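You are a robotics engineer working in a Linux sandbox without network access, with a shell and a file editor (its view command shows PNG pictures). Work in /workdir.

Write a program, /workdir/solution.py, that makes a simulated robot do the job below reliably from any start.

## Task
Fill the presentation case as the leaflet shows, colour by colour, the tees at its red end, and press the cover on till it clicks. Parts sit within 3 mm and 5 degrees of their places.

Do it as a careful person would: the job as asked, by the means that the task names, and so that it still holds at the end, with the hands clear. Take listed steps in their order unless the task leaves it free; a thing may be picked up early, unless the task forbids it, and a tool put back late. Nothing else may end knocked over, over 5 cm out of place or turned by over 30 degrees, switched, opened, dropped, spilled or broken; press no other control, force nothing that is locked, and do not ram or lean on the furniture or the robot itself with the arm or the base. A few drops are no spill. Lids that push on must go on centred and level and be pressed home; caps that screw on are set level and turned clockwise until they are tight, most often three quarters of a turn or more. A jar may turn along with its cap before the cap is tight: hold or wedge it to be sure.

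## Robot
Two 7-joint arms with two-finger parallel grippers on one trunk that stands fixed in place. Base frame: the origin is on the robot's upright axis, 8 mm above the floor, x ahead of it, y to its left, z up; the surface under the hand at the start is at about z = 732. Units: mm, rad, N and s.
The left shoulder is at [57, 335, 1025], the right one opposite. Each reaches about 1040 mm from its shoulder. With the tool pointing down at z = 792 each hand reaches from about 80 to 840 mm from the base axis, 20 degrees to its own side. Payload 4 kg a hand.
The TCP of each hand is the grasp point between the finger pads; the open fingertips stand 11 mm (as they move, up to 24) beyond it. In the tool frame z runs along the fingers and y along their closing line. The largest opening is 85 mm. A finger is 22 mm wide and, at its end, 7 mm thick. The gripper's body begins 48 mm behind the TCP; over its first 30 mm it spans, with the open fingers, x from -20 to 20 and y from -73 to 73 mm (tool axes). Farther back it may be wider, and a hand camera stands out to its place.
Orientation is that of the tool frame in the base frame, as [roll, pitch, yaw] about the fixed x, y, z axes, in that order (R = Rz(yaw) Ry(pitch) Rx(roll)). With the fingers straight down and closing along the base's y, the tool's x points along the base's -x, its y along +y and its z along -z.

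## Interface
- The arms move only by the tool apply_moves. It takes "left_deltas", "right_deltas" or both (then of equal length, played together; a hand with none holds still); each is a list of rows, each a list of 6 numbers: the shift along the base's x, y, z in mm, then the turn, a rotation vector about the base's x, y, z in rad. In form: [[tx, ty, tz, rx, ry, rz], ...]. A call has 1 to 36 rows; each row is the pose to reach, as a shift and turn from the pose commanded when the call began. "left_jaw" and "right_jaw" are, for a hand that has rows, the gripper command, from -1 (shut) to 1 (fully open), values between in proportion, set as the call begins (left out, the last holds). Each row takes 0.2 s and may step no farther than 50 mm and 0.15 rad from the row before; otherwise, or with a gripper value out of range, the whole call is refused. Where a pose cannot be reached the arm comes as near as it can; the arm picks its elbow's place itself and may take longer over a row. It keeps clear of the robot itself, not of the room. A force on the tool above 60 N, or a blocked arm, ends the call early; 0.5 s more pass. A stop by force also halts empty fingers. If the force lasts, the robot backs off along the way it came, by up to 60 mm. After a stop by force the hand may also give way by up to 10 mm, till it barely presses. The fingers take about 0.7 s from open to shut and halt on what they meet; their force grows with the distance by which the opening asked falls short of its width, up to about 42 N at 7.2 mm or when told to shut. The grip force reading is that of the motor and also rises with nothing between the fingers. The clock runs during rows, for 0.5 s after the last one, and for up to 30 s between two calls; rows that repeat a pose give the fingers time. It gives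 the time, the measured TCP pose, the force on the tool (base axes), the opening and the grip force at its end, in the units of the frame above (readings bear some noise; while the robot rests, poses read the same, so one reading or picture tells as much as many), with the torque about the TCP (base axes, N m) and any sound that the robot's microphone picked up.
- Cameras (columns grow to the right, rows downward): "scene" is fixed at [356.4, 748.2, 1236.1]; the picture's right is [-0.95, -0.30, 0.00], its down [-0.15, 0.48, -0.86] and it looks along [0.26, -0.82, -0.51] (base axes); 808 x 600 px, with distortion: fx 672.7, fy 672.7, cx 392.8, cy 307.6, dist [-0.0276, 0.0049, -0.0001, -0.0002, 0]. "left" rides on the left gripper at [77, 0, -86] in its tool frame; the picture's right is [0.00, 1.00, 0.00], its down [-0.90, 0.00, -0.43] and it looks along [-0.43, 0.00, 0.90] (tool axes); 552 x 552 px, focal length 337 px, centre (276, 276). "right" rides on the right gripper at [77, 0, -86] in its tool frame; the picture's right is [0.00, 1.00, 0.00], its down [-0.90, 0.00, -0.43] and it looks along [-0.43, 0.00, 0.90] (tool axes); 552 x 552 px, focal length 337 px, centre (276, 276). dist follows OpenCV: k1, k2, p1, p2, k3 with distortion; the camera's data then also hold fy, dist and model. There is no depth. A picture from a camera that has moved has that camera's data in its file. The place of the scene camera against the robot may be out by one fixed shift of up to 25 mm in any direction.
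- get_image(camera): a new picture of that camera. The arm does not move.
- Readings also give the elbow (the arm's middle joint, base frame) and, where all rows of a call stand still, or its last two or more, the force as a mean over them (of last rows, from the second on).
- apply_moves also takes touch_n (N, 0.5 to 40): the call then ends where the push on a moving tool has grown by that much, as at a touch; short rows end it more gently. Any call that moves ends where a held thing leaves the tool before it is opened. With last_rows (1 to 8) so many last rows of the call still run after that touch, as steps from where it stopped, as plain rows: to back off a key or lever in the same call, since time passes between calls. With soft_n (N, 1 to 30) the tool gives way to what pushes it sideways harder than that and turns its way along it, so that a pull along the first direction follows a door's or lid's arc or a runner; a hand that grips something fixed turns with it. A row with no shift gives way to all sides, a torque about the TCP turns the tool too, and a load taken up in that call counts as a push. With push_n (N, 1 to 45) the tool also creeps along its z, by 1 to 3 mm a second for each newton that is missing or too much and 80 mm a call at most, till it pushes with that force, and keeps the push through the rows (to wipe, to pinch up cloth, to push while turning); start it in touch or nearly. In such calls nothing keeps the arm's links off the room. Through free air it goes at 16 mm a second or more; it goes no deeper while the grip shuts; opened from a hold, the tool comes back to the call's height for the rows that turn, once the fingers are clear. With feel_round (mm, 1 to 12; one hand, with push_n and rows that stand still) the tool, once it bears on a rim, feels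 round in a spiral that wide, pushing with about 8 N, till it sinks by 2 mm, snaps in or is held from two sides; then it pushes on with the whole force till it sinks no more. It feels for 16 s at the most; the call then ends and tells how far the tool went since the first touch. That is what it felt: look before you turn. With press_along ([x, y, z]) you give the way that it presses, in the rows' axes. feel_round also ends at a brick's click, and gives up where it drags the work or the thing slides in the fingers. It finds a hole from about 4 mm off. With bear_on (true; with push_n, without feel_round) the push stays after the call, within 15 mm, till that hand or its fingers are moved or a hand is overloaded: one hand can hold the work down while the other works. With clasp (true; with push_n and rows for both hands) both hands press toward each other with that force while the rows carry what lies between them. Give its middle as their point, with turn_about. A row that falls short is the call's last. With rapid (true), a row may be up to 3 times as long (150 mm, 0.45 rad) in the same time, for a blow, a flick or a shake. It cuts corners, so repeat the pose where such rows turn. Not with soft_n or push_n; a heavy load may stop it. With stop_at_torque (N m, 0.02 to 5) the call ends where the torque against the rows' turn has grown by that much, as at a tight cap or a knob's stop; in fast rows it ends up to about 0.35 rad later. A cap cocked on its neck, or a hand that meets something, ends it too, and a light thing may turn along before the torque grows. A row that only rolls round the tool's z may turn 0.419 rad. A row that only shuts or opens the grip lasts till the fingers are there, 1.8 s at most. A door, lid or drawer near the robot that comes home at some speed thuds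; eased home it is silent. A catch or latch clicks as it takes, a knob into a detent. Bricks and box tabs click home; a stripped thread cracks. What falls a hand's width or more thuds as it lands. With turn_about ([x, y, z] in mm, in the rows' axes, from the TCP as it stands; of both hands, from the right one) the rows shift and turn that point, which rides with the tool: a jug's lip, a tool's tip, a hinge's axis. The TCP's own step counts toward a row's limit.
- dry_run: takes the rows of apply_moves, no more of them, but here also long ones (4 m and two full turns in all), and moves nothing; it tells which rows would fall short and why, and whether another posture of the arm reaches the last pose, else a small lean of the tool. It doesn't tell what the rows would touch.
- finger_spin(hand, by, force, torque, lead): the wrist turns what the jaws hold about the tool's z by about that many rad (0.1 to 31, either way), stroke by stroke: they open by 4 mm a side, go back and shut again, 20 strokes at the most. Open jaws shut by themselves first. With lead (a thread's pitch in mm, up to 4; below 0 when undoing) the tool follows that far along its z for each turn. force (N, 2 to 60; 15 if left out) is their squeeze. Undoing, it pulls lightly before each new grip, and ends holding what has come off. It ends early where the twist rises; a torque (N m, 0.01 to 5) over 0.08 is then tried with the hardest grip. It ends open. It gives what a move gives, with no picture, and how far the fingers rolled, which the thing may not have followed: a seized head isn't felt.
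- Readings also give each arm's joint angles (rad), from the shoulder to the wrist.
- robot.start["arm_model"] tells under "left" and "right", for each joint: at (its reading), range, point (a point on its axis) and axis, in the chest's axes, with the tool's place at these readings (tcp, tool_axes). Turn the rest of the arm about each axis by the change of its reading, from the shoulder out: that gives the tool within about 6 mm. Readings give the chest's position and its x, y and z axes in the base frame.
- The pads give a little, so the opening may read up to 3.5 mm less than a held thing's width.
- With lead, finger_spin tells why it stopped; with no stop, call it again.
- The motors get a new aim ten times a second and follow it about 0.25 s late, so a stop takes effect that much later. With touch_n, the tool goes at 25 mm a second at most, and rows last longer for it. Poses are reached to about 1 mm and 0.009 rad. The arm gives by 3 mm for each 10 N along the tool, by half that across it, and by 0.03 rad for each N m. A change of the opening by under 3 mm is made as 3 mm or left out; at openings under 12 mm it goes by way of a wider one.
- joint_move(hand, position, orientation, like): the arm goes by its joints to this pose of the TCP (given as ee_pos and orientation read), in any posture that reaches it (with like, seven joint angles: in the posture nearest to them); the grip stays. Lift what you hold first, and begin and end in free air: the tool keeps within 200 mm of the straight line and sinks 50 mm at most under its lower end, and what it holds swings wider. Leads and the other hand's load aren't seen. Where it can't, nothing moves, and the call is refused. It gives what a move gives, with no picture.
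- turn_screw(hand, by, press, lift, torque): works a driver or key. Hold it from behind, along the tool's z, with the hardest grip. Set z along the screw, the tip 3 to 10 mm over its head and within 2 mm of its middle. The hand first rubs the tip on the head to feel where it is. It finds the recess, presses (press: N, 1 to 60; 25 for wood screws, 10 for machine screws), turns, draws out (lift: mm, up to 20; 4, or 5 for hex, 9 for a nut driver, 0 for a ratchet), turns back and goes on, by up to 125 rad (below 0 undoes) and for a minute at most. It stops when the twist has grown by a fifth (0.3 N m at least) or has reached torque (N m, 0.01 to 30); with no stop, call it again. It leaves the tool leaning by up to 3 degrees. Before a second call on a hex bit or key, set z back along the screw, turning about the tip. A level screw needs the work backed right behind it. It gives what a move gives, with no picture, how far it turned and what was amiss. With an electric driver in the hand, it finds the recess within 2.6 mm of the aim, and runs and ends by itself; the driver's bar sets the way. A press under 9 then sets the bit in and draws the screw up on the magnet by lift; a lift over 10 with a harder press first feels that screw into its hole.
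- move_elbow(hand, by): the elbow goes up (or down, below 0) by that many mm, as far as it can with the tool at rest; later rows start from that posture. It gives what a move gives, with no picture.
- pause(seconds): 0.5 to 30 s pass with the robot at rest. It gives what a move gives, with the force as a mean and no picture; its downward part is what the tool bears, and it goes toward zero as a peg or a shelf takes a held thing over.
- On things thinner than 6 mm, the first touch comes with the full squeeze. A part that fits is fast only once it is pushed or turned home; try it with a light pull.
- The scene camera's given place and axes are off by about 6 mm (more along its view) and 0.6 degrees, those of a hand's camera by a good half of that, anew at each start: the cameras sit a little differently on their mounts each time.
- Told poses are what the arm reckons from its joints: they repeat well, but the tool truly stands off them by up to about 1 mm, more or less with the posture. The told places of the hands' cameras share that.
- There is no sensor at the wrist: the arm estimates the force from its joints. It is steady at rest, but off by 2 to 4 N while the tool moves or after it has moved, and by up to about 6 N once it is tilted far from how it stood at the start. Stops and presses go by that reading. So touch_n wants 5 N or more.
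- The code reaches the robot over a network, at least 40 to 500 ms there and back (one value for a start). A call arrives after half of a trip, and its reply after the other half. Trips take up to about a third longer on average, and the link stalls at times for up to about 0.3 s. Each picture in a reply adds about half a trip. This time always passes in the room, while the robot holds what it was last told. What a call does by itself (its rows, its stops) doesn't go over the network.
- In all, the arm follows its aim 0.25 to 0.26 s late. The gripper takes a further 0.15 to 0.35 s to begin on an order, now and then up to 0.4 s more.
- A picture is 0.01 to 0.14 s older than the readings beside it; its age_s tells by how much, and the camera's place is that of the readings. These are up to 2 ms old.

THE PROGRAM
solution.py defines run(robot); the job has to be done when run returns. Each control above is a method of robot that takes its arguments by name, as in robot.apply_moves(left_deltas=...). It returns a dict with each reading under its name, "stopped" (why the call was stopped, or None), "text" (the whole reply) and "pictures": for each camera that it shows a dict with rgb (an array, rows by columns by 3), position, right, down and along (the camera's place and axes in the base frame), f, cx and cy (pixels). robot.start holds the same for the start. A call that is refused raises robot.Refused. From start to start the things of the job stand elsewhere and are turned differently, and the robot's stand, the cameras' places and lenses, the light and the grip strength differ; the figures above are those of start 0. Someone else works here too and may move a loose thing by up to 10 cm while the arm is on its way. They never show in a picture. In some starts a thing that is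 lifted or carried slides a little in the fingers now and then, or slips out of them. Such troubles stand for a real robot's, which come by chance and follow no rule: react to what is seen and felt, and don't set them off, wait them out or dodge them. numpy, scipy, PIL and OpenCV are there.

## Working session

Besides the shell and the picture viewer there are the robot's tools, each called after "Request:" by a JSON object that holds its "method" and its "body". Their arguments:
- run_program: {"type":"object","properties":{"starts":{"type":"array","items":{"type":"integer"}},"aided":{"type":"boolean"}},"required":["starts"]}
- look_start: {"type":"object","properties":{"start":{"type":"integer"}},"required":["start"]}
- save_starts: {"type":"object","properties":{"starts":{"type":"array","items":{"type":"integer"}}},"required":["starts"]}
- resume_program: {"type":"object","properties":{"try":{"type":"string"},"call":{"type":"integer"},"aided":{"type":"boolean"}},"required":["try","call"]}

Start 0 reads:
t: 0.0
left_ee_pos: [484.8, 245.6, 1077.5]
left_orientation: [-3.142, 0.0, -3.142]
left_contact_force: [0.0, 0.0, 0.0]
left_wrist_torque: [0.0, 0.0, 0.0]
left_grip_width: 85.2
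left_grip_force: 0.1
left_joint angles: [-0.536, 0.581, -1.299, 1.382, 0.557, 1.581, 2.436]
left_elbow: [249.0, 453.9, 1380.1]
right_ee_pos: [437.3, -141.9, 1056.3]
right_orientation: [-3.142, -0.002, -3.141]
right_contact_force: [0.0, 0.0, 0.0]
right_wrist_torque: [0.0, 0.0, 0.0]
right_grip_width: 85.2
right_grip_force: 0.0
right_joint angles: [-0.014, 0.346, -0.672, 1.484, 0.216, 1.388, 2.473]
right_elbow: [199.0, -339.1, 1422.0]
chest position: [-0.1, -0.0, 1025.0]
chest axes: [[1.0, 0.0, 0.0], [0.0, 1.0, 0.0], [0.0, 0.0, 1.0]]
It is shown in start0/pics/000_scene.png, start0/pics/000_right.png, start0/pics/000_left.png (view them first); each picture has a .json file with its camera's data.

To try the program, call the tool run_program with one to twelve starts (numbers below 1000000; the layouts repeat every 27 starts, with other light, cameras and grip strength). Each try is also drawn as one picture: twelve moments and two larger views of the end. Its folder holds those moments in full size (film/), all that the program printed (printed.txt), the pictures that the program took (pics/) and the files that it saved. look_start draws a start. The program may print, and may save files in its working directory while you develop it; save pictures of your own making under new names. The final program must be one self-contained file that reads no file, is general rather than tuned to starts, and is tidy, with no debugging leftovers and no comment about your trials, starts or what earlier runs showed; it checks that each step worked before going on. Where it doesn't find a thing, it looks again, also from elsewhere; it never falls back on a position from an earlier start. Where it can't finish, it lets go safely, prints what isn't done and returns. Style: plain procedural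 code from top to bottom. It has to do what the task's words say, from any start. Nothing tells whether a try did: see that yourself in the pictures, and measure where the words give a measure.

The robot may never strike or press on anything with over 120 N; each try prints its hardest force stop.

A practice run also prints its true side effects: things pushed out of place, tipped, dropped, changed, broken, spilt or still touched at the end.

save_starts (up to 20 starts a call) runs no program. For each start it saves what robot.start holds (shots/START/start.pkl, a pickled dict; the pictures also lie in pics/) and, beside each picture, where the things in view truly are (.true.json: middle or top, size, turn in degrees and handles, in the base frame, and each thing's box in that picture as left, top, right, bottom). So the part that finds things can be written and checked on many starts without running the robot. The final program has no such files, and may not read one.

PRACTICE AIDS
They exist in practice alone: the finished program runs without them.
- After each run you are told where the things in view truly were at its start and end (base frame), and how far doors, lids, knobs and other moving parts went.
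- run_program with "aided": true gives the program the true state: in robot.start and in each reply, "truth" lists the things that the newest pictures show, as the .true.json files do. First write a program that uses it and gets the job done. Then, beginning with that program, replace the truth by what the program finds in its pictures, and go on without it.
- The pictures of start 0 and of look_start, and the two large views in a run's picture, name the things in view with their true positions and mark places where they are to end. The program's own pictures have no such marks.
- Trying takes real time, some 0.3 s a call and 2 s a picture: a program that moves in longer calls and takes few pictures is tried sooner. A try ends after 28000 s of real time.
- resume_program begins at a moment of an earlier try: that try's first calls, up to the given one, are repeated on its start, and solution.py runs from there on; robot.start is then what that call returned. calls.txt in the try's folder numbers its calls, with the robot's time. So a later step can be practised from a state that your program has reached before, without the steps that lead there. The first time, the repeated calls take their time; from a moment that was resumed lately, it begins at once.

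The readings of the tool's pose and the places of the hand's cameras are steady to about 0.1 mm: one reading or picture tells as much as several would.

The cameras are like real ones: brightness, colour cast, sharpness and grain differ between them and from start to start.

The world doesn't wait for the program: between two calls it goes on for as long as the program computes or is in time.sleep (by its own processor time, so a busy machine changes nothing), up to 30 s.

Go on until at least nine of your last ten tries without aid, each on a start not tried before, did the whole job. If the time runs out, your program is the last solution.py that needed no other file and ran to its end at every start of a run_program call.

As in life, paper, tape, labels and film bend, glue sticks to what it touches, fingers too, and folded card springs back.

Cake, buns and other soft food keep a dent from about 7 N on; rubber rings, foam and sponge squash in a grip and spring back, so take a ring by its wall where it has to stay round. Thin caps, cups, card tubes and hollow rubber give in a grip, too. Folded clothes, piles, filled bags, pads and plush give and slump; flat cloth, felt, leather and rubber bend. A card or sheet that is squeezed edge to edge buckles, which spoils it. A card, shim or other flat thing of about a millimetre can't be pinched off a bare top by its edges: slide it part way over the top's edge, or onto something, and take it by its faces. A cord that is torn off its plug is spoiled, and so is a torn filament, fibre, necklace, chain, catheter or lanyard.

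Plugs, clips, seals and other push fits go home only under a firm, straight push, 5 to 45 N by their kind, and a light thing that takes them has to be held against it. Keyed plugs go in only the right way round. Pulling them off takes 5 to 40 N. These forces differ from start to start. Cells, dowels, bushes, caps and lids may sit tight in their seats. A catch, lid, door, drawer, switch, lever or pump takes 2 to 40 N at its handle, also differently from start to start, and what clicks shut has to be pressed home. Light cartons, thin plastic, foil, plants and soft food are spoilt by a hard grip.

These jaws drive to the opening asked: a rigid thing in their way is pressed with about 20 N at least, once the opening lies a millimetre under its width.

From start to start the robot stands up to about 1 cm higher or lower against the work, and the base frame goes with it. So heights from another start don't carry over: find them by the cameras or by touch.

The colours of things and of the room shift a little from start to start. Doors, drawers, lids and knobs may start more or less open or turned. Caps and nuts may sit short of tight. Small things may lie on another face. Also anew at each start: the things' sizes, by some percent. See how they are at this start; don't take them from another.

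```bash
cd /workdir; ls -laR . | head -50; cat start0/pics/*.json; nproc; python3 -c "import cv2,scipy,numpy;print(cv2.__version__,scipy.__version__,numpy.__version__)"
```

```text
.:
total 16
drwxr-xr-x  4 agent agent 4096 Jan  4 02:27 .
drwxr-xr-x 22 root  root  4096 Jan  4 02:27 ..
drwxr-xr-x  2 agent agent 4096 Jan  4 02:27 pics
drwxr-xr-x  3 agent agent 4096 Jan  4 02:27 start0

./pics:
total 8
drwxr-xr-x 2 agent agent 4096 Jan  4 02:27 .
drwxr-xr-x 4 agent agent 4096 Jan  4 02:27 ..

./start0:
total 12
drwxr-xr-x 3 agent agent 4096 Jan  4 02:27 .
drwxr-xr-x 4 agent agent 4096 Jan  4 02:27 ..
drwxr-xr-x 2 agent agent 4096 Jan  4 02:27 pics

./start0/pics:
total 1300
drwxr-xr-x 2 agent agent   4096 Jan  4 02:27 .
drwxr-xr-x 3 agent agent   4096 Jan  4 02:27 ..
-rw-r--r-- 1 agent agent    193 Jan  1  1970 000_left.json
-rw-r--r-- 1 agent agent 341215 Jan  1  1970 000_left.png
-rw-r--r-- 1 agent agent    195 Jan  1  1970 000_right.json
-rw-r--r-- 1 agent agent 392276 Jan  1  1970 000_right.png
-rw-r--r-- 1 agent agent    277 Jan  1  1970 000_scene.json
-rw-r--r-- 1 agent agent 570317 Jan  1  1970 000_scene.png
{"position": [408.0, 246.2, 1163.0], "right": [-0.001, 1.0, -0.0001], "down": [0.9028, 0.0009, 0.4302], "along": [0.4302, 0.0004, -0.9028], "f": 336.8, "cx": 276.0, "cy": 276.0, "age_s": 0.041}{"position": [360.9, -140.8, 1144.1], "right": [-0.0006, 1.0, -0.0001], "down": [0.9033, 0.0005, 0.4291], "along": [0.4291, 0.0001, -0.9033], "f": 336.8, "cx": 276.0, "cy": 276.0, "age_s": 0.026}{"position": [356.4, 748.2, 1236.1], "right": [-0.9534, -0.3016, 0.0], "down": [-0.1528, 0.4829, -0.8622], "along": [0.2601, -0.8221, -0.5065], "f": 672.7, "cx": 392.8, "cy": 307.6, "fy": 672.7, "dist": [-0.0276, 0.0049, -0.0001, -0.0002, 0], "model": "radial", "age_s": 0.089}2
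4.12.0 1.16.1 2.3.5
```

View /workdir/start0/pics/000_scene.png

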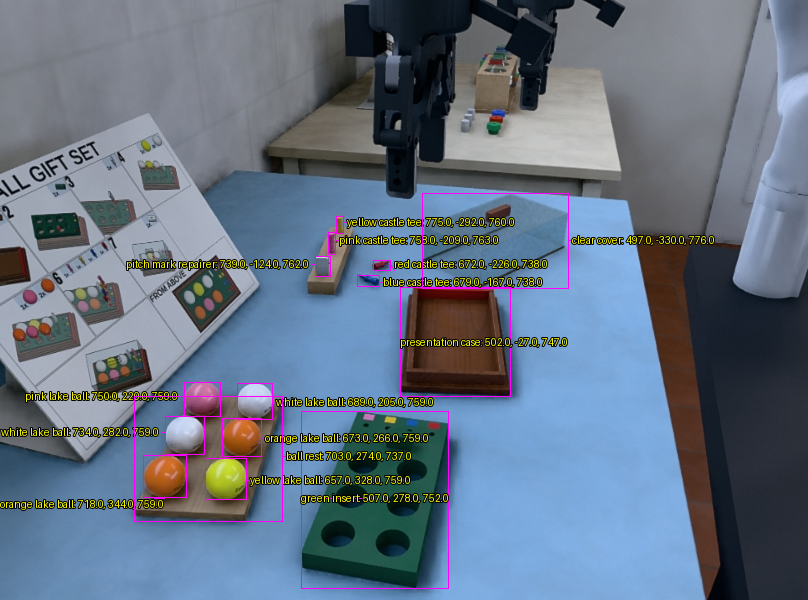

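View /workdir/start0/pics/000_right.png

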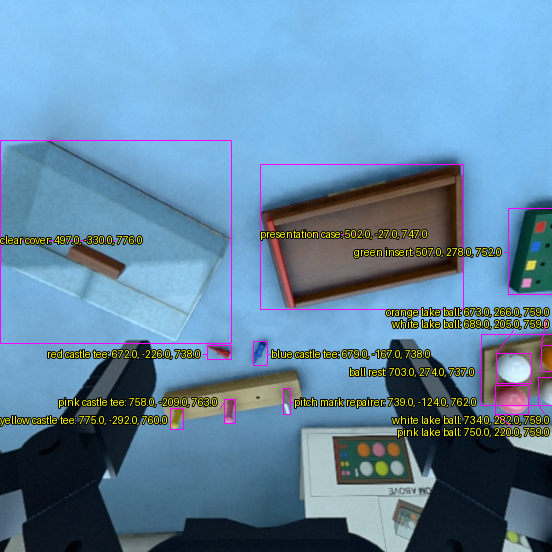

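View /workdir/start0/pics/000_left.png

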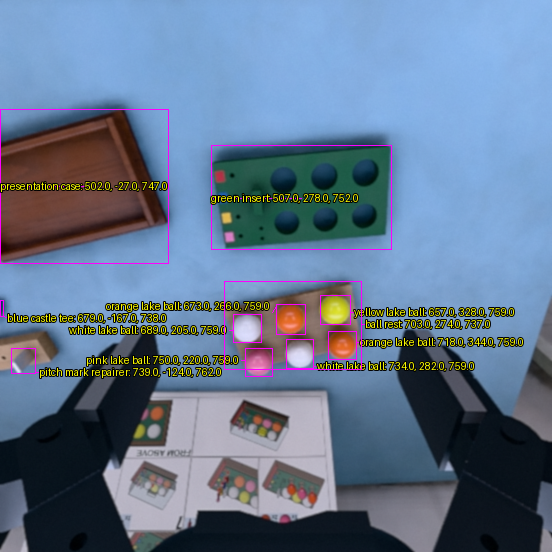

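Request:
{"method": "save_starts", "body": {"starts": [0,1,2,3,4,5,6,7,8,9,10,11,12,13,14,15,16,17,18,19]}}

```text
shots/0: start.pkl, pics/000_scene.true.json, pics/000_right.true.json, pics/000_left.true.json
shots/1: start.pkl, pics/000_scene.true.json, pics/000_right.true.json, pics/000_left.true.json
shots/2: start.pkl, pics/000_scene.true.json, pics/000_right.true.json, pics/000_left.true.json
shots/3: start.pkl, pics/000_scene.true.json, pics/000_right.true.json, pics/000_left.true.json
shots/4: start.pkl, pics/000_scene.true.json, pics/000_right.true.json, pics/000_left.true.json
shots/5: start.pkl, pics/000_scene.true.json, pics/000_right.true.json, pics/000_left.true.json
shots/6: start.pkl, pics/000_scene.true.json, pics/000_right.true.json, pics/000_left.true.json
shots/7: start.pkl, pics/000_scene.true.json, pics/000_right.true.json, pics/000_left.true.json
shots/8: start.pkl, pics/000_scene.true.json, pics/000_right.true.json, pics/000_left.true.json
shots/9: start.pkl, pics/000_scene.true.json, pics/000_right.true.json, pics/000_left.true.json
shots/10: start.pkl, pics/000_scene.true.json, pics/000_right.true.json, pics/000_left.true.json
shots/11: start.pkl, pics/000_scene.true.json, pics/000_right.true.json, pics/000_left.true.json
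shots/12: start.pkl, pics/000_scene.true.json, pics/000_right.true.json, pics/000_left.true.json
shots/13: start.pkl, pics/000_scene.true.json, pics/000_right.true.json, pics/000_left.true.json
shots/14: start.pkl, pics/000_scene.true.json, pics/000_right.true.json, pics/000_left.true.json
shots/15: start.pkl, pics/000_scene.true.json, pics/000_right.true.json, pics/000_left.true.json
shots/16: start.pkl, pics/000_scene.true.json, pics/000_right.true.json, pics/000_left.true.json
shots/17: start.pkl, pics/000_scene.true.json, pics/000_right.true.json, pics/000_left.true.json
shots/18: start.pkl, pics/000_scene.true.json, pics/000_right.true.json, pics/000_left.true.json
shots/19: start.pkl, pics/000_scene.true.json, pics/000_right.true.json, pics/000_left.true.json
```

Request:
{"method": "save_starts", "body": {"starts": [20,21,22,23,24,25,26,27,28,29,30,54]}}

```text
shots/20: start.pkl, pics/000_scene.true.json, pics/000_right.true.json, pics/000_left.true.json
shots/21: start.pkl, pics/000_scene.true.json, pics/000_right.true.json, pics/000_left.true.json
shots/22: start.pkl, pics/000_scene.true.json, pics/000_right.true.json, pics/000_left.true.json
shots/23: start.pkl, pics/000_scene.true.json, pics/000_right.true.json, pics/000_left.true.json
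shots/24: start.pkl, pics/000_scene.true.json, pics/000_right.true.json, pics/000_left.true.json
shots/25: start.pkl, pics/000_scene.true.json, pics/000_right.true.json, pics/000_left.true.json
shots/26: start.pkl, pics/000_scene.true.json, pics/000_right.true.json, pics/000_left.true.json
shots/27: start.pkl, pics/000_scene.true.json, pics/000_right.true.json, pics/000_left.true.json
shots/28: start.pkl, pics/000_scene.true.json, pics/000_right.true.json, pics/000_left.true.json
shots/29: start.pkl, pics/000_scene.true.json, pics/000_right.true.json, pics/000_left.true.json
shots/30: start.pkl, pics/000_scene.true.json, pics/000_right.true.json, pics/000_left.true.json
shots/54: start.pkl, pics/000_scene.true.json, pics/000_right.true.json, pics/000_left.true.json
```

```bash
cd /workdir; ls shots/0/pics; cat shots/0/pics/000_scene.true.json; echo; python3 -c "
import pickle
d=pickle.load(open('shots/0/start.pkl','rb'))
for k,v in d.items():
    if k=='pictures':
        for c,p in v.items(): print(c,{a:(b if a!='rgb' else b.shape) for a,b in p.items()})
    else: print(k,v)
"
```

```text
000_left.json
000_left.png
000_left.true.json
000_right.json
000_right.png
000_right.true.json
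000_scene.json
000_scene.png
000_scene.true.json
{"time_s": 0.0, "things": [{"name": "presentation case", "centre": [502.0, -27.0, 747.0], "size": [238.0, 137.0, 29.0], "yaw": -76.0, "tilt": 0, "foot_top_z": [732.0, 761.0], "box": [400, 287, 510, 396]}, {"name": "green insert", "centre": [507.0, 278.0, 752.0], "size": [207.0, 106.0, 41.0], "yaw": -84.0, "tilt": 0, "foot_top_z": [732.0, 773.0], "box": [301, 411, 448, 588]}, {"name": "white lake ball", "centre": [734.0, 282.0, 759.0], "size": [41.0, 41.0, 41.0], "yaw": 87.0, "tilt": 32, "foot_top_z": [730.0, 788.0], "box": [165, 416, 204, 454]}, {"name": "yellow lake ball", "centre": [657.0, 328.0, 759.0], "size": [41.0, 41.0, 41.0], "yaw": 86.0, "tilt": 20, "foot_top_z": [731.0, 787.0], "box": [205, 458, 246, 499]}, {"name": "white lake ball", "centre": [689.0, 205.0, 759.0], "size": [41.0, 41.0, 41.0], "yaw": 87.0, "tilt": 26, "foot_top_z": [729.0, 789.0], "box": [237, 383, 272, 419]}, {"name": "orange lake ball", "centre": [673.0, 266.0, 759.0], "size": [41.0, 41.0, 41.0], "yaw": 87.0, "tilt": 23, "foot_top_z": [731.0, 787.0], "box": [222, 418, 261, 456]}, {"name": "pink lake ball", "centre": [750.0, 220.0, 759.0], "size": [41.0, 41.0, 41.0], "yaw": 84.0, "tilt": 35, "foot_top_z": [729.0, 790.0], "box": [184, 382, 220, 416]}, {"name": "orange lake ball", "centre": [718.0, 344.0, 759.0], "size": [41.0, 41.0, 41.0], "yaw": 89.0, "tilt": 31, "foot_top_z": [729.0, 790.0], "box": [143, 455, 186, 497]}, {"name": "pitch mark repairer", "centre": [739.0, -124.0, 762.0], "size": [7.0, 21.0, 52.0], "yaw": -78.0, "tilt": 0, "foot_top_z": [736.0, 788.0], "box": [315, 256, 330, 276]}, {"name": "red castle tee", "centre": [672.0, -226.0, 738.0], "size": [12.0, 11.0, 37.0], "yaw": 151.0, "tilt": 90, "foot_top_z": [732.0, 743.0], "box":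 [373, 260, 390, 270]}, {"name": "blue castle tee", "centre": [679.0, -167.0, 738.0], "size": [12.0, 11.0, 42.0], "yaw": -112.0, "tilt": 90, "foot_top_z": [732.0, 743.0], "box": [357, 275, 379, 286]}, {"name": "yellow castle tee", "centre": [775.0, -292.0, 760.0], "size": [12.0, 11.0, 48.0], "yaw": -78.0, "tilt": 0, "foot_top_z": [736.0, 784.0], "box": [336, 216, 343, 233]}, {"name": "pink castle tee", "centre": [758.0, -209.0, 763.0], "size": [12.0, 11.0, 54.0], "yaw": -78.0, "tilt": 0, "foot_top_z": [736.0, 790.0], "box": [328, 232, 335, 254]}, {"name": "clear cover", "centre": [497.0, -330.0, 776.0], "size": [231.0, 131.0, 88.0], "yaw": -121.0, "tilt": 0, "foot_top_z": [732.0, 820.0], "box": [422, 193, 568, 288]}, {"name": "ball rest", "centre": [703.0, 274.0, 737.0], "size": [187.0, 111.0, 10.0], "yaw": -76.0, "tilt": 0, "foot_top_z": [732.0, 742.0], "box": [134, 396, 282, 521]}]}
stopped None
text t: 0.0
left_ee_pos: [484.8, 245.6, 1077.5]
left_orientation: [-3.142, 0.0, -3.142]
left_contact_force: [0.0, 0.0, 0.0]
left_wrist_torque: [0.0, 0.0, 0.0]
left_grip_width: 85.2
left_grip_force: 0.1
left_joint angles: [-0.536, 0.581, -1.299, 1.382, 0.557, 1.581, 2.436]
left_elbow: [249.0, 453.9, 1380.1]
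right_ee_pos: [437.3, -141.9, 1056.3]
right_orientation: [-3.142, -0.002, -3.141]
right_contact_force: [0.0, 0.0, 0.0]
right_wrist_torque: [0.0, 0.0, 0.0]
right_grip_width: 85.2
right_grip_force: 0.0
right_joint angles: [-0.014, 0.346, -0.672, 1.484, 0.216, 1.388, 2.473]
right_elbow: [199.0, -339.1, 1422.0]
chest position: [-0.1, -0.0, 1025.0]
chest axes: [[1.0, 0.0, 0.0], [0.0, 1.0, 0.0], [0.0, 0.0, 1.0]]
t 0.0
left_ee_pos [484.8, 245.6, 1077.5]
left_orientation [-3.142, 0.0, -3.142]
left_contact_force [0.0, 0.0, 0.0]
left_wrist_torque [0.0, 0.0, 0.0]
left_grip_width 85.2
left_grip_force 0.1
left_joint angles [-0.536, 0.581, -1.299, 1.382, 0.557, 1.581, 2.436]
left_elbow [249.0, 453.9, 1380.1]
right_ee_pos [437.3, -141.9, 1056.3]
right_orientation [-3.142, -0.002, -3.141]
right_contact_force [0.0, 0.0, 0.0]
right_wrist_torque [0.0, 0.0, 0.0]
right_grip_width 85.2
right_grip_force 0.0
right_joint angles [-0.014, 0.346, -0.672, 1.484, 0.216, 1.388, 2.473]
right_elbow [199.0, -339.1, 1422.0]
chest position [-0.1, -0.0, 1025.0]
chest axes [[1.0, 0.0, 0.0], [0.0, 1.0, 0.0], [0.0, 0.0, 1.0]]
scene {'position': array([ 356.4,  748.2, 1236.1]), 'right': array([-0.9534, -0.3016,  0.    ]), 'down': array([-0.1528,  0.4829, -0.8622]), 'along': array([ 0.2601, -0.8221, -0.5065]), 'f': 672.7, 'cx': 392.8, 'cy': 307.6, 'fy': 672.7, 'dist': array([-0.0276,  0.0049, -0.0001, -0.0002,  0.    ]), 'model': 'radial', 'age_s': 0.089, 'rgb': (600, 808, 3)}
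right {'position': array([ 360.9, -140.8, 1144.1]), 'right': array([-6.e-04,  1.e+00, -1.e-04]), 'down': array([9.033e-01, 5.000e-04, 4.291e-01]), 'along': array([ 4.291e-01,  1.000e-04, -9.033e-01]), 'f': 336.8, 'cx': 276.0, 'cy': 276.0, 'age_s': 0.026, 'rgb': (552, 552, 3)}
left {'position': array([ 408. ,  246.2, 1163. ]), 'right': array([-1.e-03,  1.e+00, -1.e-04]), 'down': array([9.028e-01, 9.000e-04, 4.302e-01]), 'along': array([ 4.302e-01,  4.000e-04, -9.028e-01]), 'f': 336.8, 'cx': 276.0, 'cy': 276.0, 'age_s': 0.041, 'rgb': (552, 552, 3)}
arm_model {'left': {'at': [-0.53564, 0.58102, -1.29835, 1.38248, 0.55728, 1.58162, 2.43613], 'range': [[-3.05433, 3.05433], [-2.19911, 2.19911], [-3.05433, 3.05433], [0.03491, 2.53073], [-3.05433, 3.05433], [-2.04204, 2.04204], [-3.05433, 3.05433]], 'point': [[60.0, 330.0, -128.4], [57.3, 334.6, 0.0], [153.3, 399.0, 175.9], [249.1, 453.9, 355.1], [404.2, 314.6, 360.8], [484.7, 245.8, 362.0], [484.7, 245.7, 194.6]], 'axis': [[0.0, 0.0, -1.0], [-0.5104, 0.8599, 0.0], [0.472, 0.2801, 0.8359], [0.555, 0.6423, -0.5286], [0.7612, -0.6484, 0.0114], [0.6484, 0.7613, 0.0002], [0.0005, -0.0002, -1.0]], 'slides': [False, False, False, False, False, False, False], 'tcp': [484.8, 245.6, 52.5], 'tool_axes': [[-1.0, 0.0001, -0.0005], [0.0001, 1.0, -0.0002], [0.0005, -0.0002, -1.0]]}, 'right': {'at': [-0.01326, 0.34627, -0.67125, 1.4837, 0.2159, 1.38789, 2.47261], 'range': [[-3.05433, 3.05433], [-2.19911, 2.19911], [-3.05433, 3.05433], [0.03491, 2.53073], [-3.05433, 3.05433], [-2.04204, 2.04204], [-3.05433, 3.05433]], 'point': [[60.0, -330.0, -128.4], [59.9, -335.4, 0.0], [131.2, -342.7, 197.9], [199.0, -338.6, 397.1], [356.1, -206.6, 360.4], [437.7, -141.9, 341.0], [437.4, -141.8, 173.5]], 'axis': [[0.0, 0.0, 1.0], [0.0133, 0.9999, 0.0], [-0.3393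, 0.0045, -0.9407], [-0.5746, 0.7908, 0.2111], [-0.7715, -0.6094, 0.1828], [-0.6198, 0.7848, 0.0005], [0.001, 0.0002, 1.0]], 'slides': [False, False, False, False, False, False, False], 'tcp': [437.3, -141.8, 31.5], 'tool_axes': [[-1.0, 0.0006, 0.001], [0.0006, 1.0, -0.0002], [-0.001, -0.0002, -1.0]]}}
```

```bash
cd /workdir; mkdir -p tmp; cat > mont.py <<'E'
import sys,cv2,numpy as np
def mont(files,out,cols,scale=1.0,labels=None):
    ims=[cv2.imread(f) if isinstance(f,str) else f for f in files]
    ims=[cv2.resize(i,None,fx=scale,fy=scale,interpolation=cv2.INTER_AREA if scale<1 else cv2.INTER_CUBIC) for i in ims]
    h=max(i.shape[0] for i in ims);w=max(i.shape[1] for i in ims)
    rows=(len(ims)+cols-1)//cols
    M=np.zeros((rows*h,cols*w,3),np.uint8)
    for k,i in enumerate(ims):
        i=i.copy()
        if labels: cv2.putText(i,str(labels[k]),(5,20),0,0.7,(0,255,255),2)
        M[k//cols*h:k//cols*h+i.shape[0],k%cols*w:k%cols*w+i.shape[1]]=i
    cv2.imwrite(out,M)
E
python3 -c "
from mont import *
for j in range(3):
    r=list(range(j*9,j*9+9))
    mont([f'shots/{s}/pics/000_scene.png' for s in r],f'tmp/m{j}.jpg',3,0.8,r)
"
```

```text
(no output)
```

View /workdir/tmp/m0.jpg

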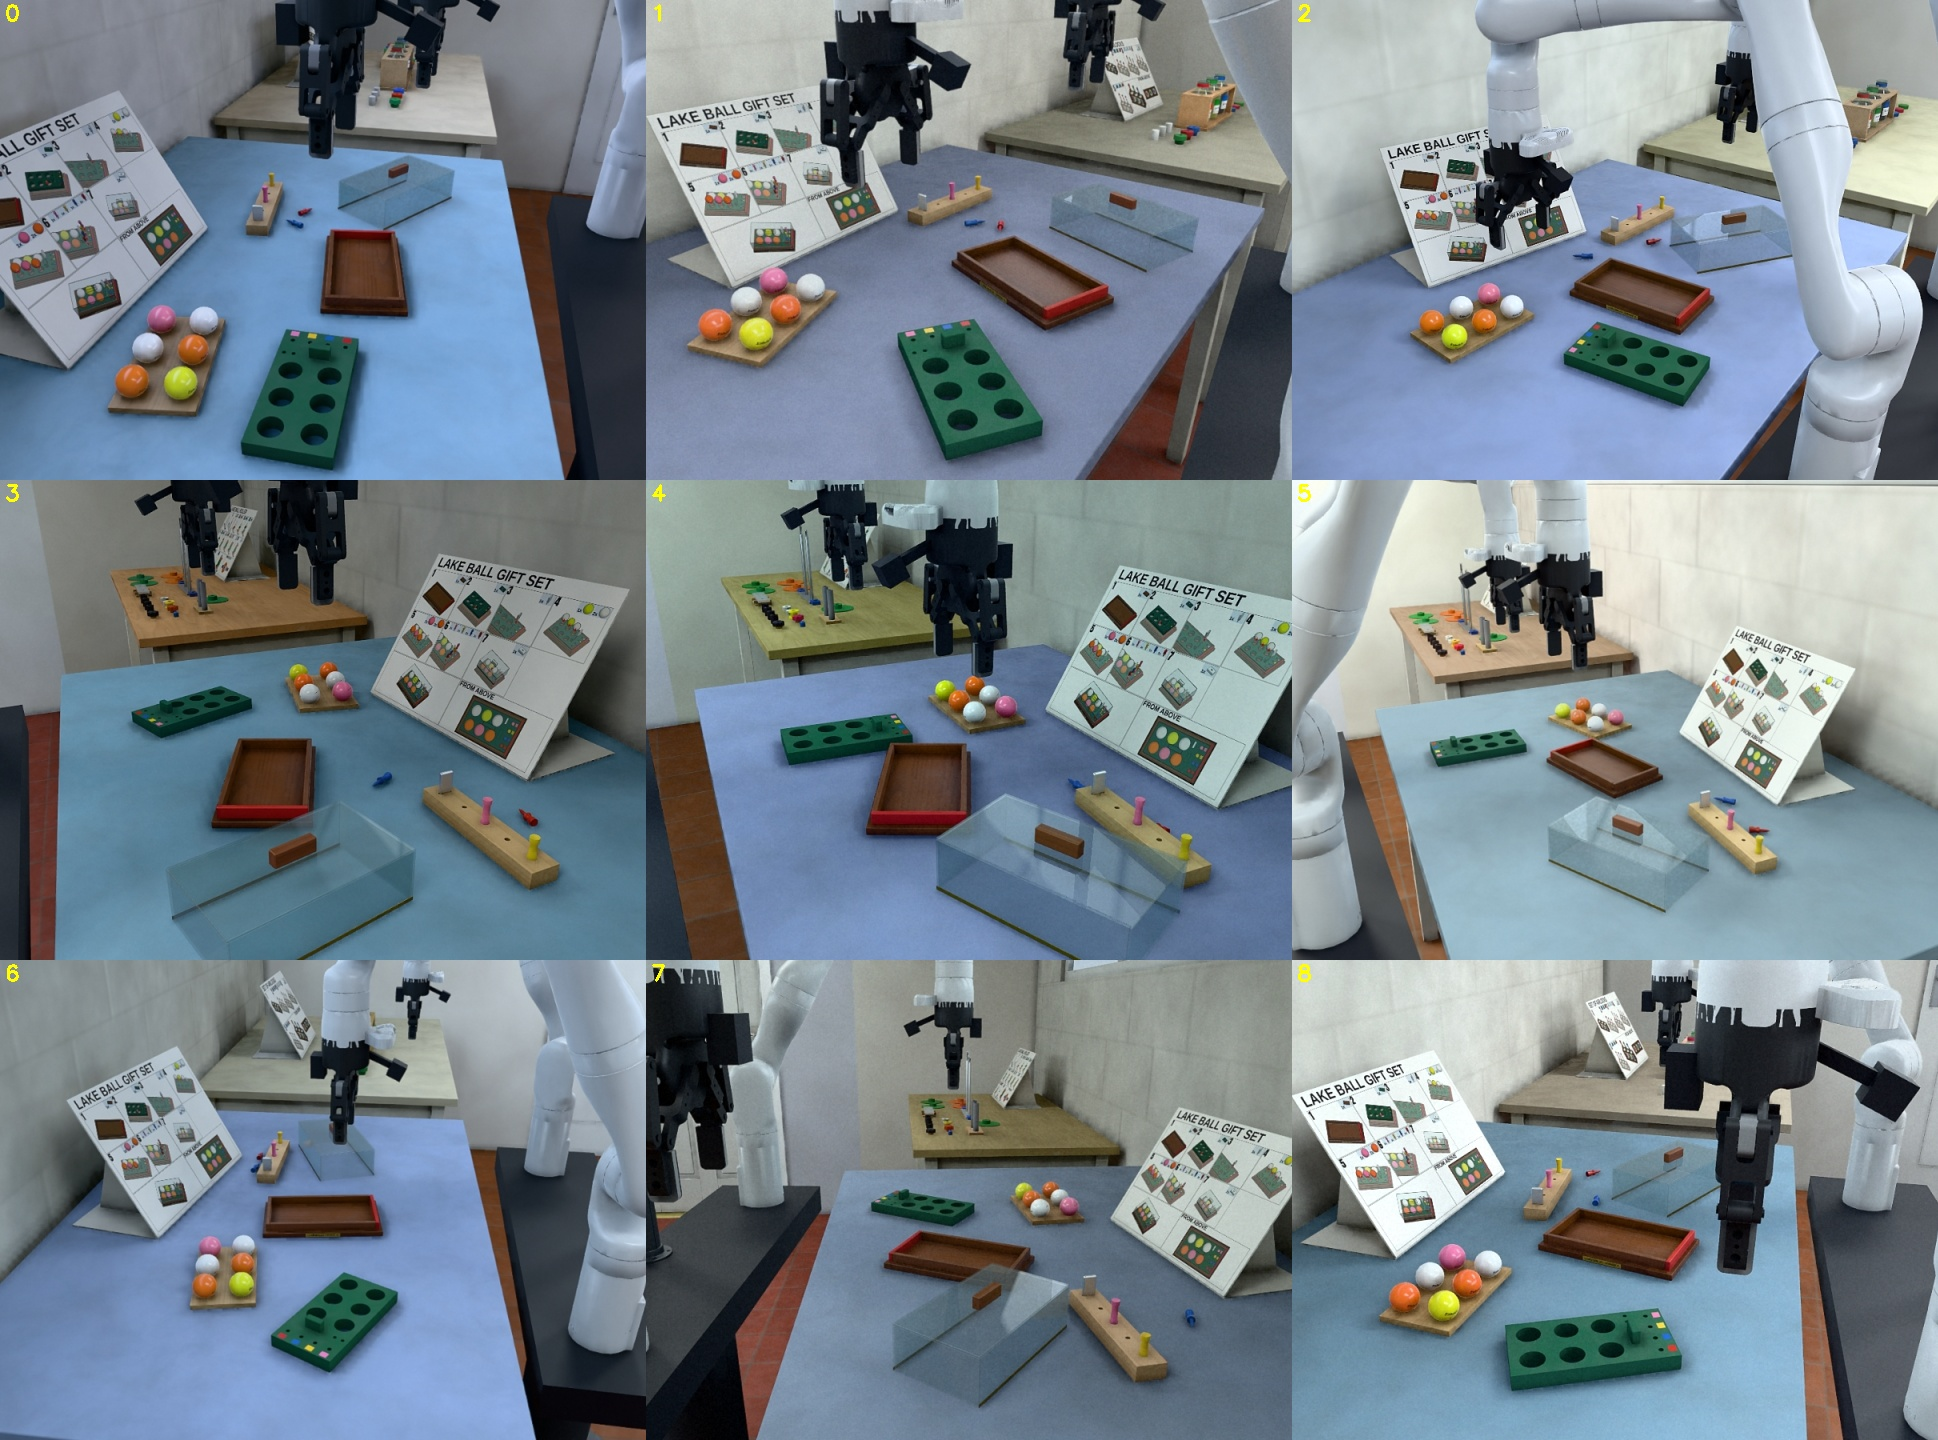

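View /workdir/tmp/m1.jpg

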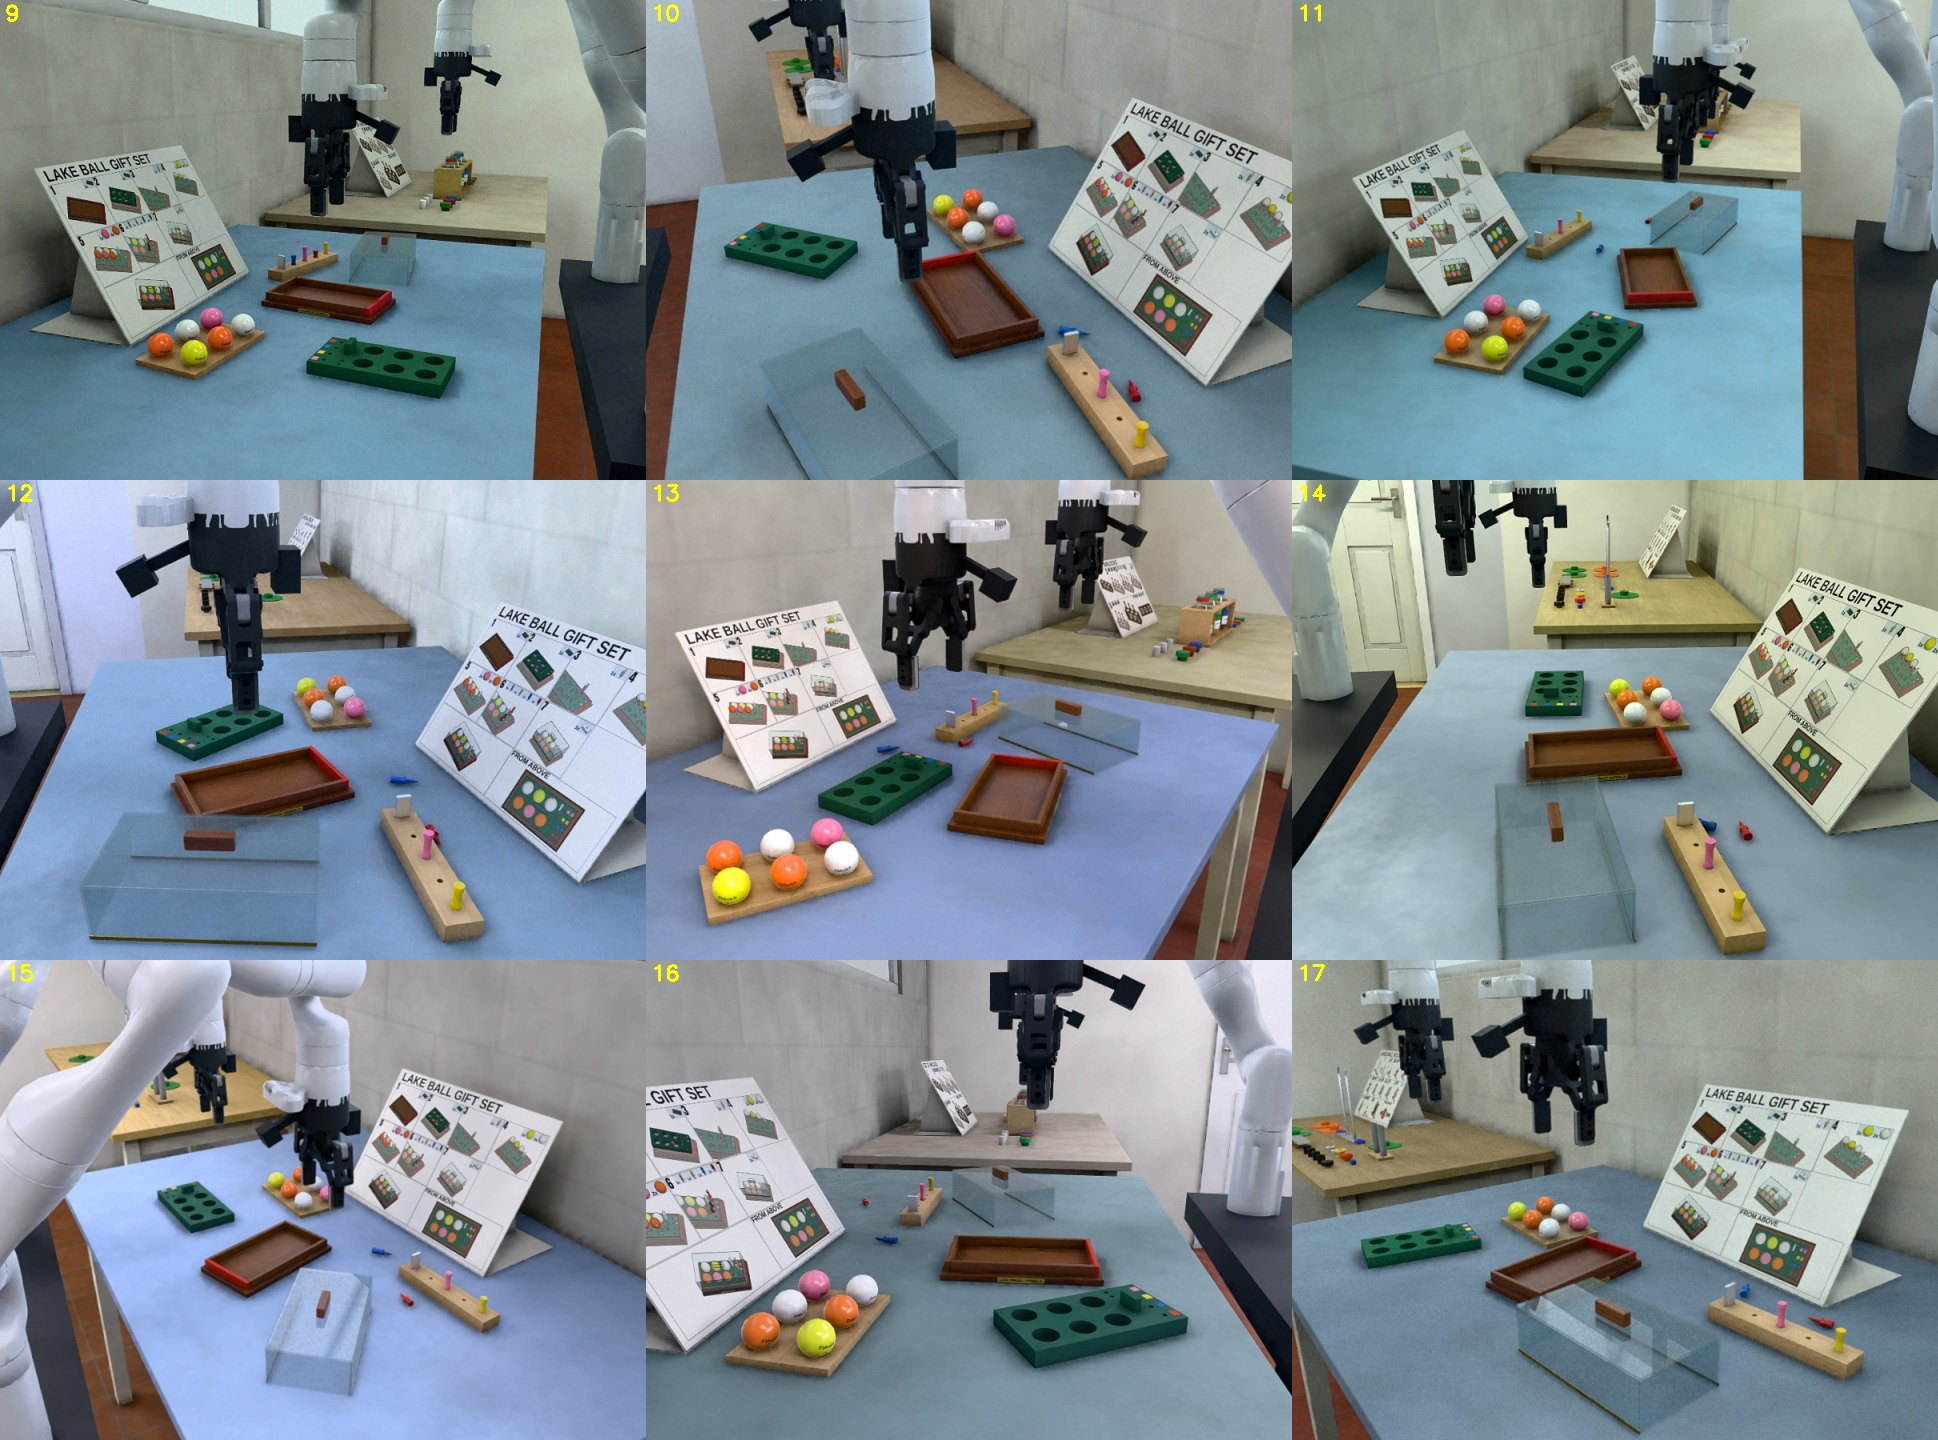

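```bash
cd /workdir; cat > tr.py <<'E'
import json,pickle,numpy as np
def truth(s):
    out={}
    for c in ['scene','left','right']:
        for t in json.load(open(f'shots/{s}/pics/000_{c}.true.json'))['things']:
            out[(t['name'],tuple(t['centre']))]=t
    return list(out.values())
E
python3 -c "
from tr import *
for s in list(range(31))+[54]:
    T=truth(s); d={t['name']:t for t in T}
    def f(n):
        if n not in d: return '---'
        t=d[n]; return '%d,%d y%d'%(t['centre'][0],t['centre'][1],t['yaw'])+(' T%d'%t['tilt'] if t['tilt'] else '')
    print(s,'z',d['presentation case']['foot_top_z'][0],'|'.join(f(n) for n in ['presentation case','green insert','clear cover','ball rest','pitch mark repairer','red castle tee','blue castle tee','yellow castle tee','pink castle tee']))
import collections
S=collections.defaultdict(set)
for s in list(range(31))+[54]:
    for t in truth(s): S[t['name']].add(tuple(t['size']))
for k,v in S.items(): print(k,sorted(v))
"
```

```text
0 z 732.0 502,-27 y-76|507,278 y-84|497,-330 y-121|703,274 y-76|739,-124 y-78|672,-226 y151 T90|679,-167 y-112 T90|775,-292 y-78|758,-209 y-78
1 z 749.0 462,-91 y155|420,186 y-40|388,-339 y157|734,209 y-77|762,-224 y-101|603,-265 y23 T90|657,-261 y141 T90|729,-397 y-101|745,-311 y-101
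2 z 743.0 530,79 y-175|409,259 y10|494,-211 y59|705,352 y-92|733,-93 y-93|651,-138 y155 T90|729,23 y-53 T90|723,-270 y-93|728,-182 y-93
3 z 740.0 505,-58 y-115|466,265 y-161|436,-325 y-168|732,267 y-103|704,-214 y-89|785,-288 y-9 T90|657,-121 y115 T90|707,-382 y-89|706,-299 y-89
4 z 746.0 521,-55 y-119|475,174 y-7|541,-362 y-67|752,202 y-93|720,-216 y-95|751,-303 y7 T90|732,-155 y0 T90|706,-394 y-95|713,-306 y-95
5 z 749.0 626,-63 y103|424,164 y176|500,-401 y-64|720,200 y-76|697,-329 y-94|751,-417 y-126 T90|765,-298 y37 T90|684,-493 y-94|691,-412 y-94
6 z 749.0 562,41 y-168|479,379 y66|585,-285 y-66|698,283 y-76|724,-141 y-87|775,-269 y179 T90|767,-194 y174 T90|733,-317 y-87|729,-230 y-87
7 z 734.0 526,-9 y158|438,289 y153|563,-292 y55|722,308 y-79|727,-174 y-77|---|876,-217 y167 T90|766,-345 y-77|747,-261 y-77
8 z 749.0 514,0 y167|490,305 y-156|459,-281 y-116|---|695,-97 y-87|642,-337 y140 T90|601,-189 y-173 T90|705,-275 y-87|700,-187 y-87
9 z 741.0 617,39 y171|460,305 y-6|561,-233 y-86|749,311 y-100|766,-100 y-110|723,-216 y-110|751,-140 y-110|709,-255 y-110|737,-178 y-110
10 z 730.0 651,60 y96|395,303 y141|447,-182 y-72|732,314 y-80|737,-121 y-88|793,-191 y-15 T90|774,-57 y-121 T90|743,-294 y-88|740,-208 y-88
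11 z 748.0 549,48 y112|578,342 y-100|523,-229 y79|741,343 y-89|819,-5 y-101|647,-276 y176 T90|701,-58 y5 T90|789,-168 y-101|804,-87 y-101
12 z 747.0 533,5 y15|487,230 y-143|455,-210 y167|703,299 y-88|705,-124 y-90|742,-150 y-179 T90|753,-4 y-111 T90|704,-298 y-90|704,-212 y-90
13 z 738.0 525,-66 y-75|710,6 y-91|542,-319 y163|669,267 y-121|753,-243 y-92|708,-230 y168 T90|814,-127 y142 T90|748,-415 y-92|751,-330 y-92
14 z 730.0 591,-21 y2|531,280 y-95|513,-316 y94|696,175 y-85|677,-256 y-85|758,-248 y0 T90|704,-227 y55 T90|691,-429 y-85|684,-343 y-85
15 z 737.0 544,-25 y-158|476,257 y97|530,-302 y-128|727,210 y-85|774,-203 y-82|717,-261 y0 T90|763,-103 y-140 T90|798,-371 y-82|786,-288 y-82
16 z 742.0 501,69 y-175|403,256 y-147|575,-245 y122|724,317 y-92|728,-120 y-88|861,-219 y29 T90|743,0 y-96 T90|734,-290 y-88|731,-206 y-88
17 z 750.0 636,23 y11|485,291 y-9|536,-245 y-84|730,245 y-90|741,-241 y-85|828,-329 y13 T90|825,-197 y-58 T90|755,-407 y-85|748,-325 y-85
18 z 744.0 510,-105 y-32|438,159 y21|562,-364 y-178|---|702,-217 y-83|791,-186 y-17 T90|756,-137 y-105 T90|721,-380 y-83|712,-299 y-83
19 z 732.0 509,-37 y-145|346,197 y-29|448,-306 y-12|646,228 y-89|722,-230 y-79|746,-354 y-79|615,-201 y-176 T90|754,-394 y-79|738,-313 y-79
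20 z 741.0 654,-80 y-64|421,139 y53|375,-254 y131|---|594,-321 y-87|785,-395 y170 T90|593,-252 y-83 T90|601,-486 y-87|598,-404 y-87
21 z 735.0 447,-133 y-6|418,117 y34|461,-401 y-67|685,248 y-75|684,-221 y-92|627,-357 y50 T90|745,-226 y75 T90|678,-398 y-92|681,-310 y-92
22 z 736.0 621,-42 y16|503,168 y158|503,-314 y9|742,242 y-89|746,-229 y-84|834,-283 y163 T90|809,-189 y-61 T90|766,-402 y-84|756,-316 y-84
23 z 750.0 668,-46 y21|475,161 y-179|563,-308 y161|---|767,-217 y-88|773,-346 y-88|763,-162 y6 T90|774,-389 y-88|771,-304 y-88
24 z 735.0 470,12 y-27|506,272 y158|458,-265 y111|---|680,-221 y-109|819,-295 y-180 T90|749,-81 y-156 T90|626,-379 y-109|653,-301 y-109
25 z 744.0 495,-13 y-180|420,245 y-83|461,-252 y-171|664,285 y-74|702,-115 y-83|643,-269 y48 T90|682,-176 y-166 T90|722,-285 y-83|712,-201 y-83
26 z 733.0 607,-114 y179|421,189 y-54|568,-422 y-108|698,218 y-85|743,-223 y-87|784,-281 y175 T90|623,-253 y-2 T90|753,-390 y-87|748,-307 y-87
27 z 732.0 502,-27 y-76|507,278 y-84|497,-330 y-121|703,274 y-76|739,-124 y-78|672,-226 y151 T90|679,-167 y-112 T90|775,-292 y-78|758,-209 y-78
28 z 749.0 462,-91 y155|420,186 y-40|388,-339 y157|734,209 y-77|762,-224 y-101|603,-265 y23 T90|658,-260 y141 T90|730,-397 y-101|745,-311 y-101
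29 z 743.0 530,79 y-175|409,259 y10|494,-211 y59|705,353 y-92|733,-93 y-93|651,-138 y155 T90|729,23 y-53 T90|723,-270 y-93|728,-182 y-93
30 z 740.0 505,-58 y-115|466,265 y-161|436,-325 y-168|732,267 y-103|704,-214 y-89|785,-288 y-9 T90|657,-121 y115 T90|707,-382 y-89|706,-299 y-89
54 z 732.0 502,-27 y-76|507,278 y-84|497,-330 y-121|703,274 y-76|739,-124 y-78|672,-226 y151 T90|679,-167 y-112 T90|775,-292 y-78|758,-209 y-78
presentation case [(227.0, 131.0, 28.0), (228.0, 131.0, 28.0), (228.0, 132.0, 28.0), (229.0, 132.0, 28.0), (230.0, 133.0, 28.0), (231.0, 133.0, 28.0), (232.0, 134.0, 28.0), (234.0, 135.0, 29.0), (236.0, 136.0, 29.0), (238.0, 137.0, 29.0), (240.0, 139.0, 29.0), (241.0, 139.0, 29.0), (242.0, 140.0, 30.0), (243.0, 140.0, 30.0), (244.0, 141.0, 30.0), (245.0, 142.0, 30.0), (246.0, 142.0, 30.0)]
green insert [(198.0, 102.0, 39.0), (199.0, 102.0, 39.0), (200.0, 103.0, 39.0), (201.0, 103.0, 39.0), (201.0, 104.0, 40.0), (203.0, 105.0, 40.0), (204.0, 105.0, 40.0), (206.0, 106.0, 40.0), (207.0, 106.0, 41.0), (207.0, 107.0, 41.0), (209.0, 107.0, 41.0), (210.0, 108.0, 41.0), (211.0, 108.0, 41.0), (212.0, 109.0, 42.0), (213.0, 110.0, 42.0), (214.0, 110.0, 42.0)]
white lake ball [(39.0, 39.0, 39.0), (40.0, 40.0, 40.0), (41.0, 41.0, 41.0), (42.0, 42.0, 42.0), (43.0, 43.0, 43.0)]
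yellow lake ball [(39.0, 39.0, 39.0), (40.0, 40.0, 40.0), (41.0, 41.0, 41.0), (42.0, 42.0, 42.0), (43.0, 43.0, 43.0)]
orange lake ball [(39.0, 39.0, 39.0), (40.0, 40.0, 40.0), (41.0, 41.0, 41.0), (42.0, 42.0, 42.0), (43.0, 43.0, 43.0)]
pink lake ball [(39.0, 39.0, 39.0), (40.0, 40.0, 40.0), (41.0, 41.0, 41.0), (42.0, 42.0, 42.0), (43.0, 43.0, 43.0)]
pitch mark repairer [(6.0, 20.0, 50.0), (7.0, 21.0, 50.0), (7.0, 21.0, 51.0), (7.0, 21.0, 52.0), (7.0, 21.0, 53.0), (7.0, 22.0, 53.0), (7.0, 22.0, 54.0)]
red castle tee [(11.0, 11.0, 35.0), (11.0, 11.0, 36.0), (12.0, 11.0, 36.0), (12.0, 11.0, 37.0), (12.0, 11.0, 38.0)]
blue castle tee [(11.0, 11.0, 41.0), (11.0, 11.0, 42.0), (12.0, 11.0, 42.0), (12.0, 11.0, 43.0), (12.0, 11.0, 44.0)]
yellow castle tee [(11.0, 11.0, 46.0), (11.0, 11.0, 47.0), (11.0, 11.0, 48.0), (12.0, 11.0, 48.0), (12.0, 11.0, 49.0), (12.0, 11.0, 50.0)]
pink castle tee [(11.0, 11.0, 52.0), (11.0, 11.0, 53.0), (12.0, 11.0, 54.0), (12.0, 11.0, 55.0), (12.0, 11.0, 56.0)]
clear cover [(221.0, 125.0, 84.0), (222.0, 125.0, 84.0), (222.0, 126.0, 84.0), (223.0, 126.0, 85.0), (224.0, 127.0, 85.0), (225.0, 127.0, 85.0), (226.0, 128.0, 86.0), (228.0, 129.0, 86.0), (228.0, 129.0, 87.0), (230.0, 130.0, 87.0), (231.0, 131.0, 88.0), (232.0, 131.0, 88.0), (234.0, 132.0, 89.0), (235.0, 133.0, 89.0), (236.0, 134.0, 90.0), (237.0, 134.0, 90.0), (239.0, 135.0, 91.0), (239.0, 136.0, 91.0)]
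ball rest [(185.0, 119.0, 10.0), (186.0, 118.0, 9.0), (187.0, 111.0, 9.0), (187.0, 111.0, 10.0), (187.0, 114.0, 9.0), (187.0, 117.0, 10.0), (187.0, 118.0, 10.0), (188.0, 116.0, 10.0), (188.0, 117.0, 10.0), (189.0, 117.0, 9.0), (190.0, 112.0, 10.0), (191.0, 114.0, 9.0), (191.0, 116.0, 9.0), (192.0, 115.0, 10.0), (192.0, 116.0, 10.0), (192.0, 119.0, 9.0), (192.0, 119.0, 10.0), (194.0, 111.0, 10.0), (198.0, 111.0, 10.0), (199.0, 111.0, 10.0), (199.0, 119.0, 10.0)]
tee block [(208.0, 41.0, 22.0), (209.0, 41.0, 22.0), (210.0, 41.0, 22.0), (211.0, 41.0, 22.0), (211.0, 41.0, 23.0), (212.0, 41.0, 23.0), (214.0, 42.0, 23.0), (216.0, 42.0, 23.0), (217.0, 42.0, 23.0), (217.0, 43.0, 23.0), (218.0, 43.0, 23.0), (220.0, 43.0, 23.0), (221.0, 43.0, 24.0), (222.0, 43.0, 24.0), (224.0, 44.0, 24.0), (225.0, 44.0, 24.0)]
```

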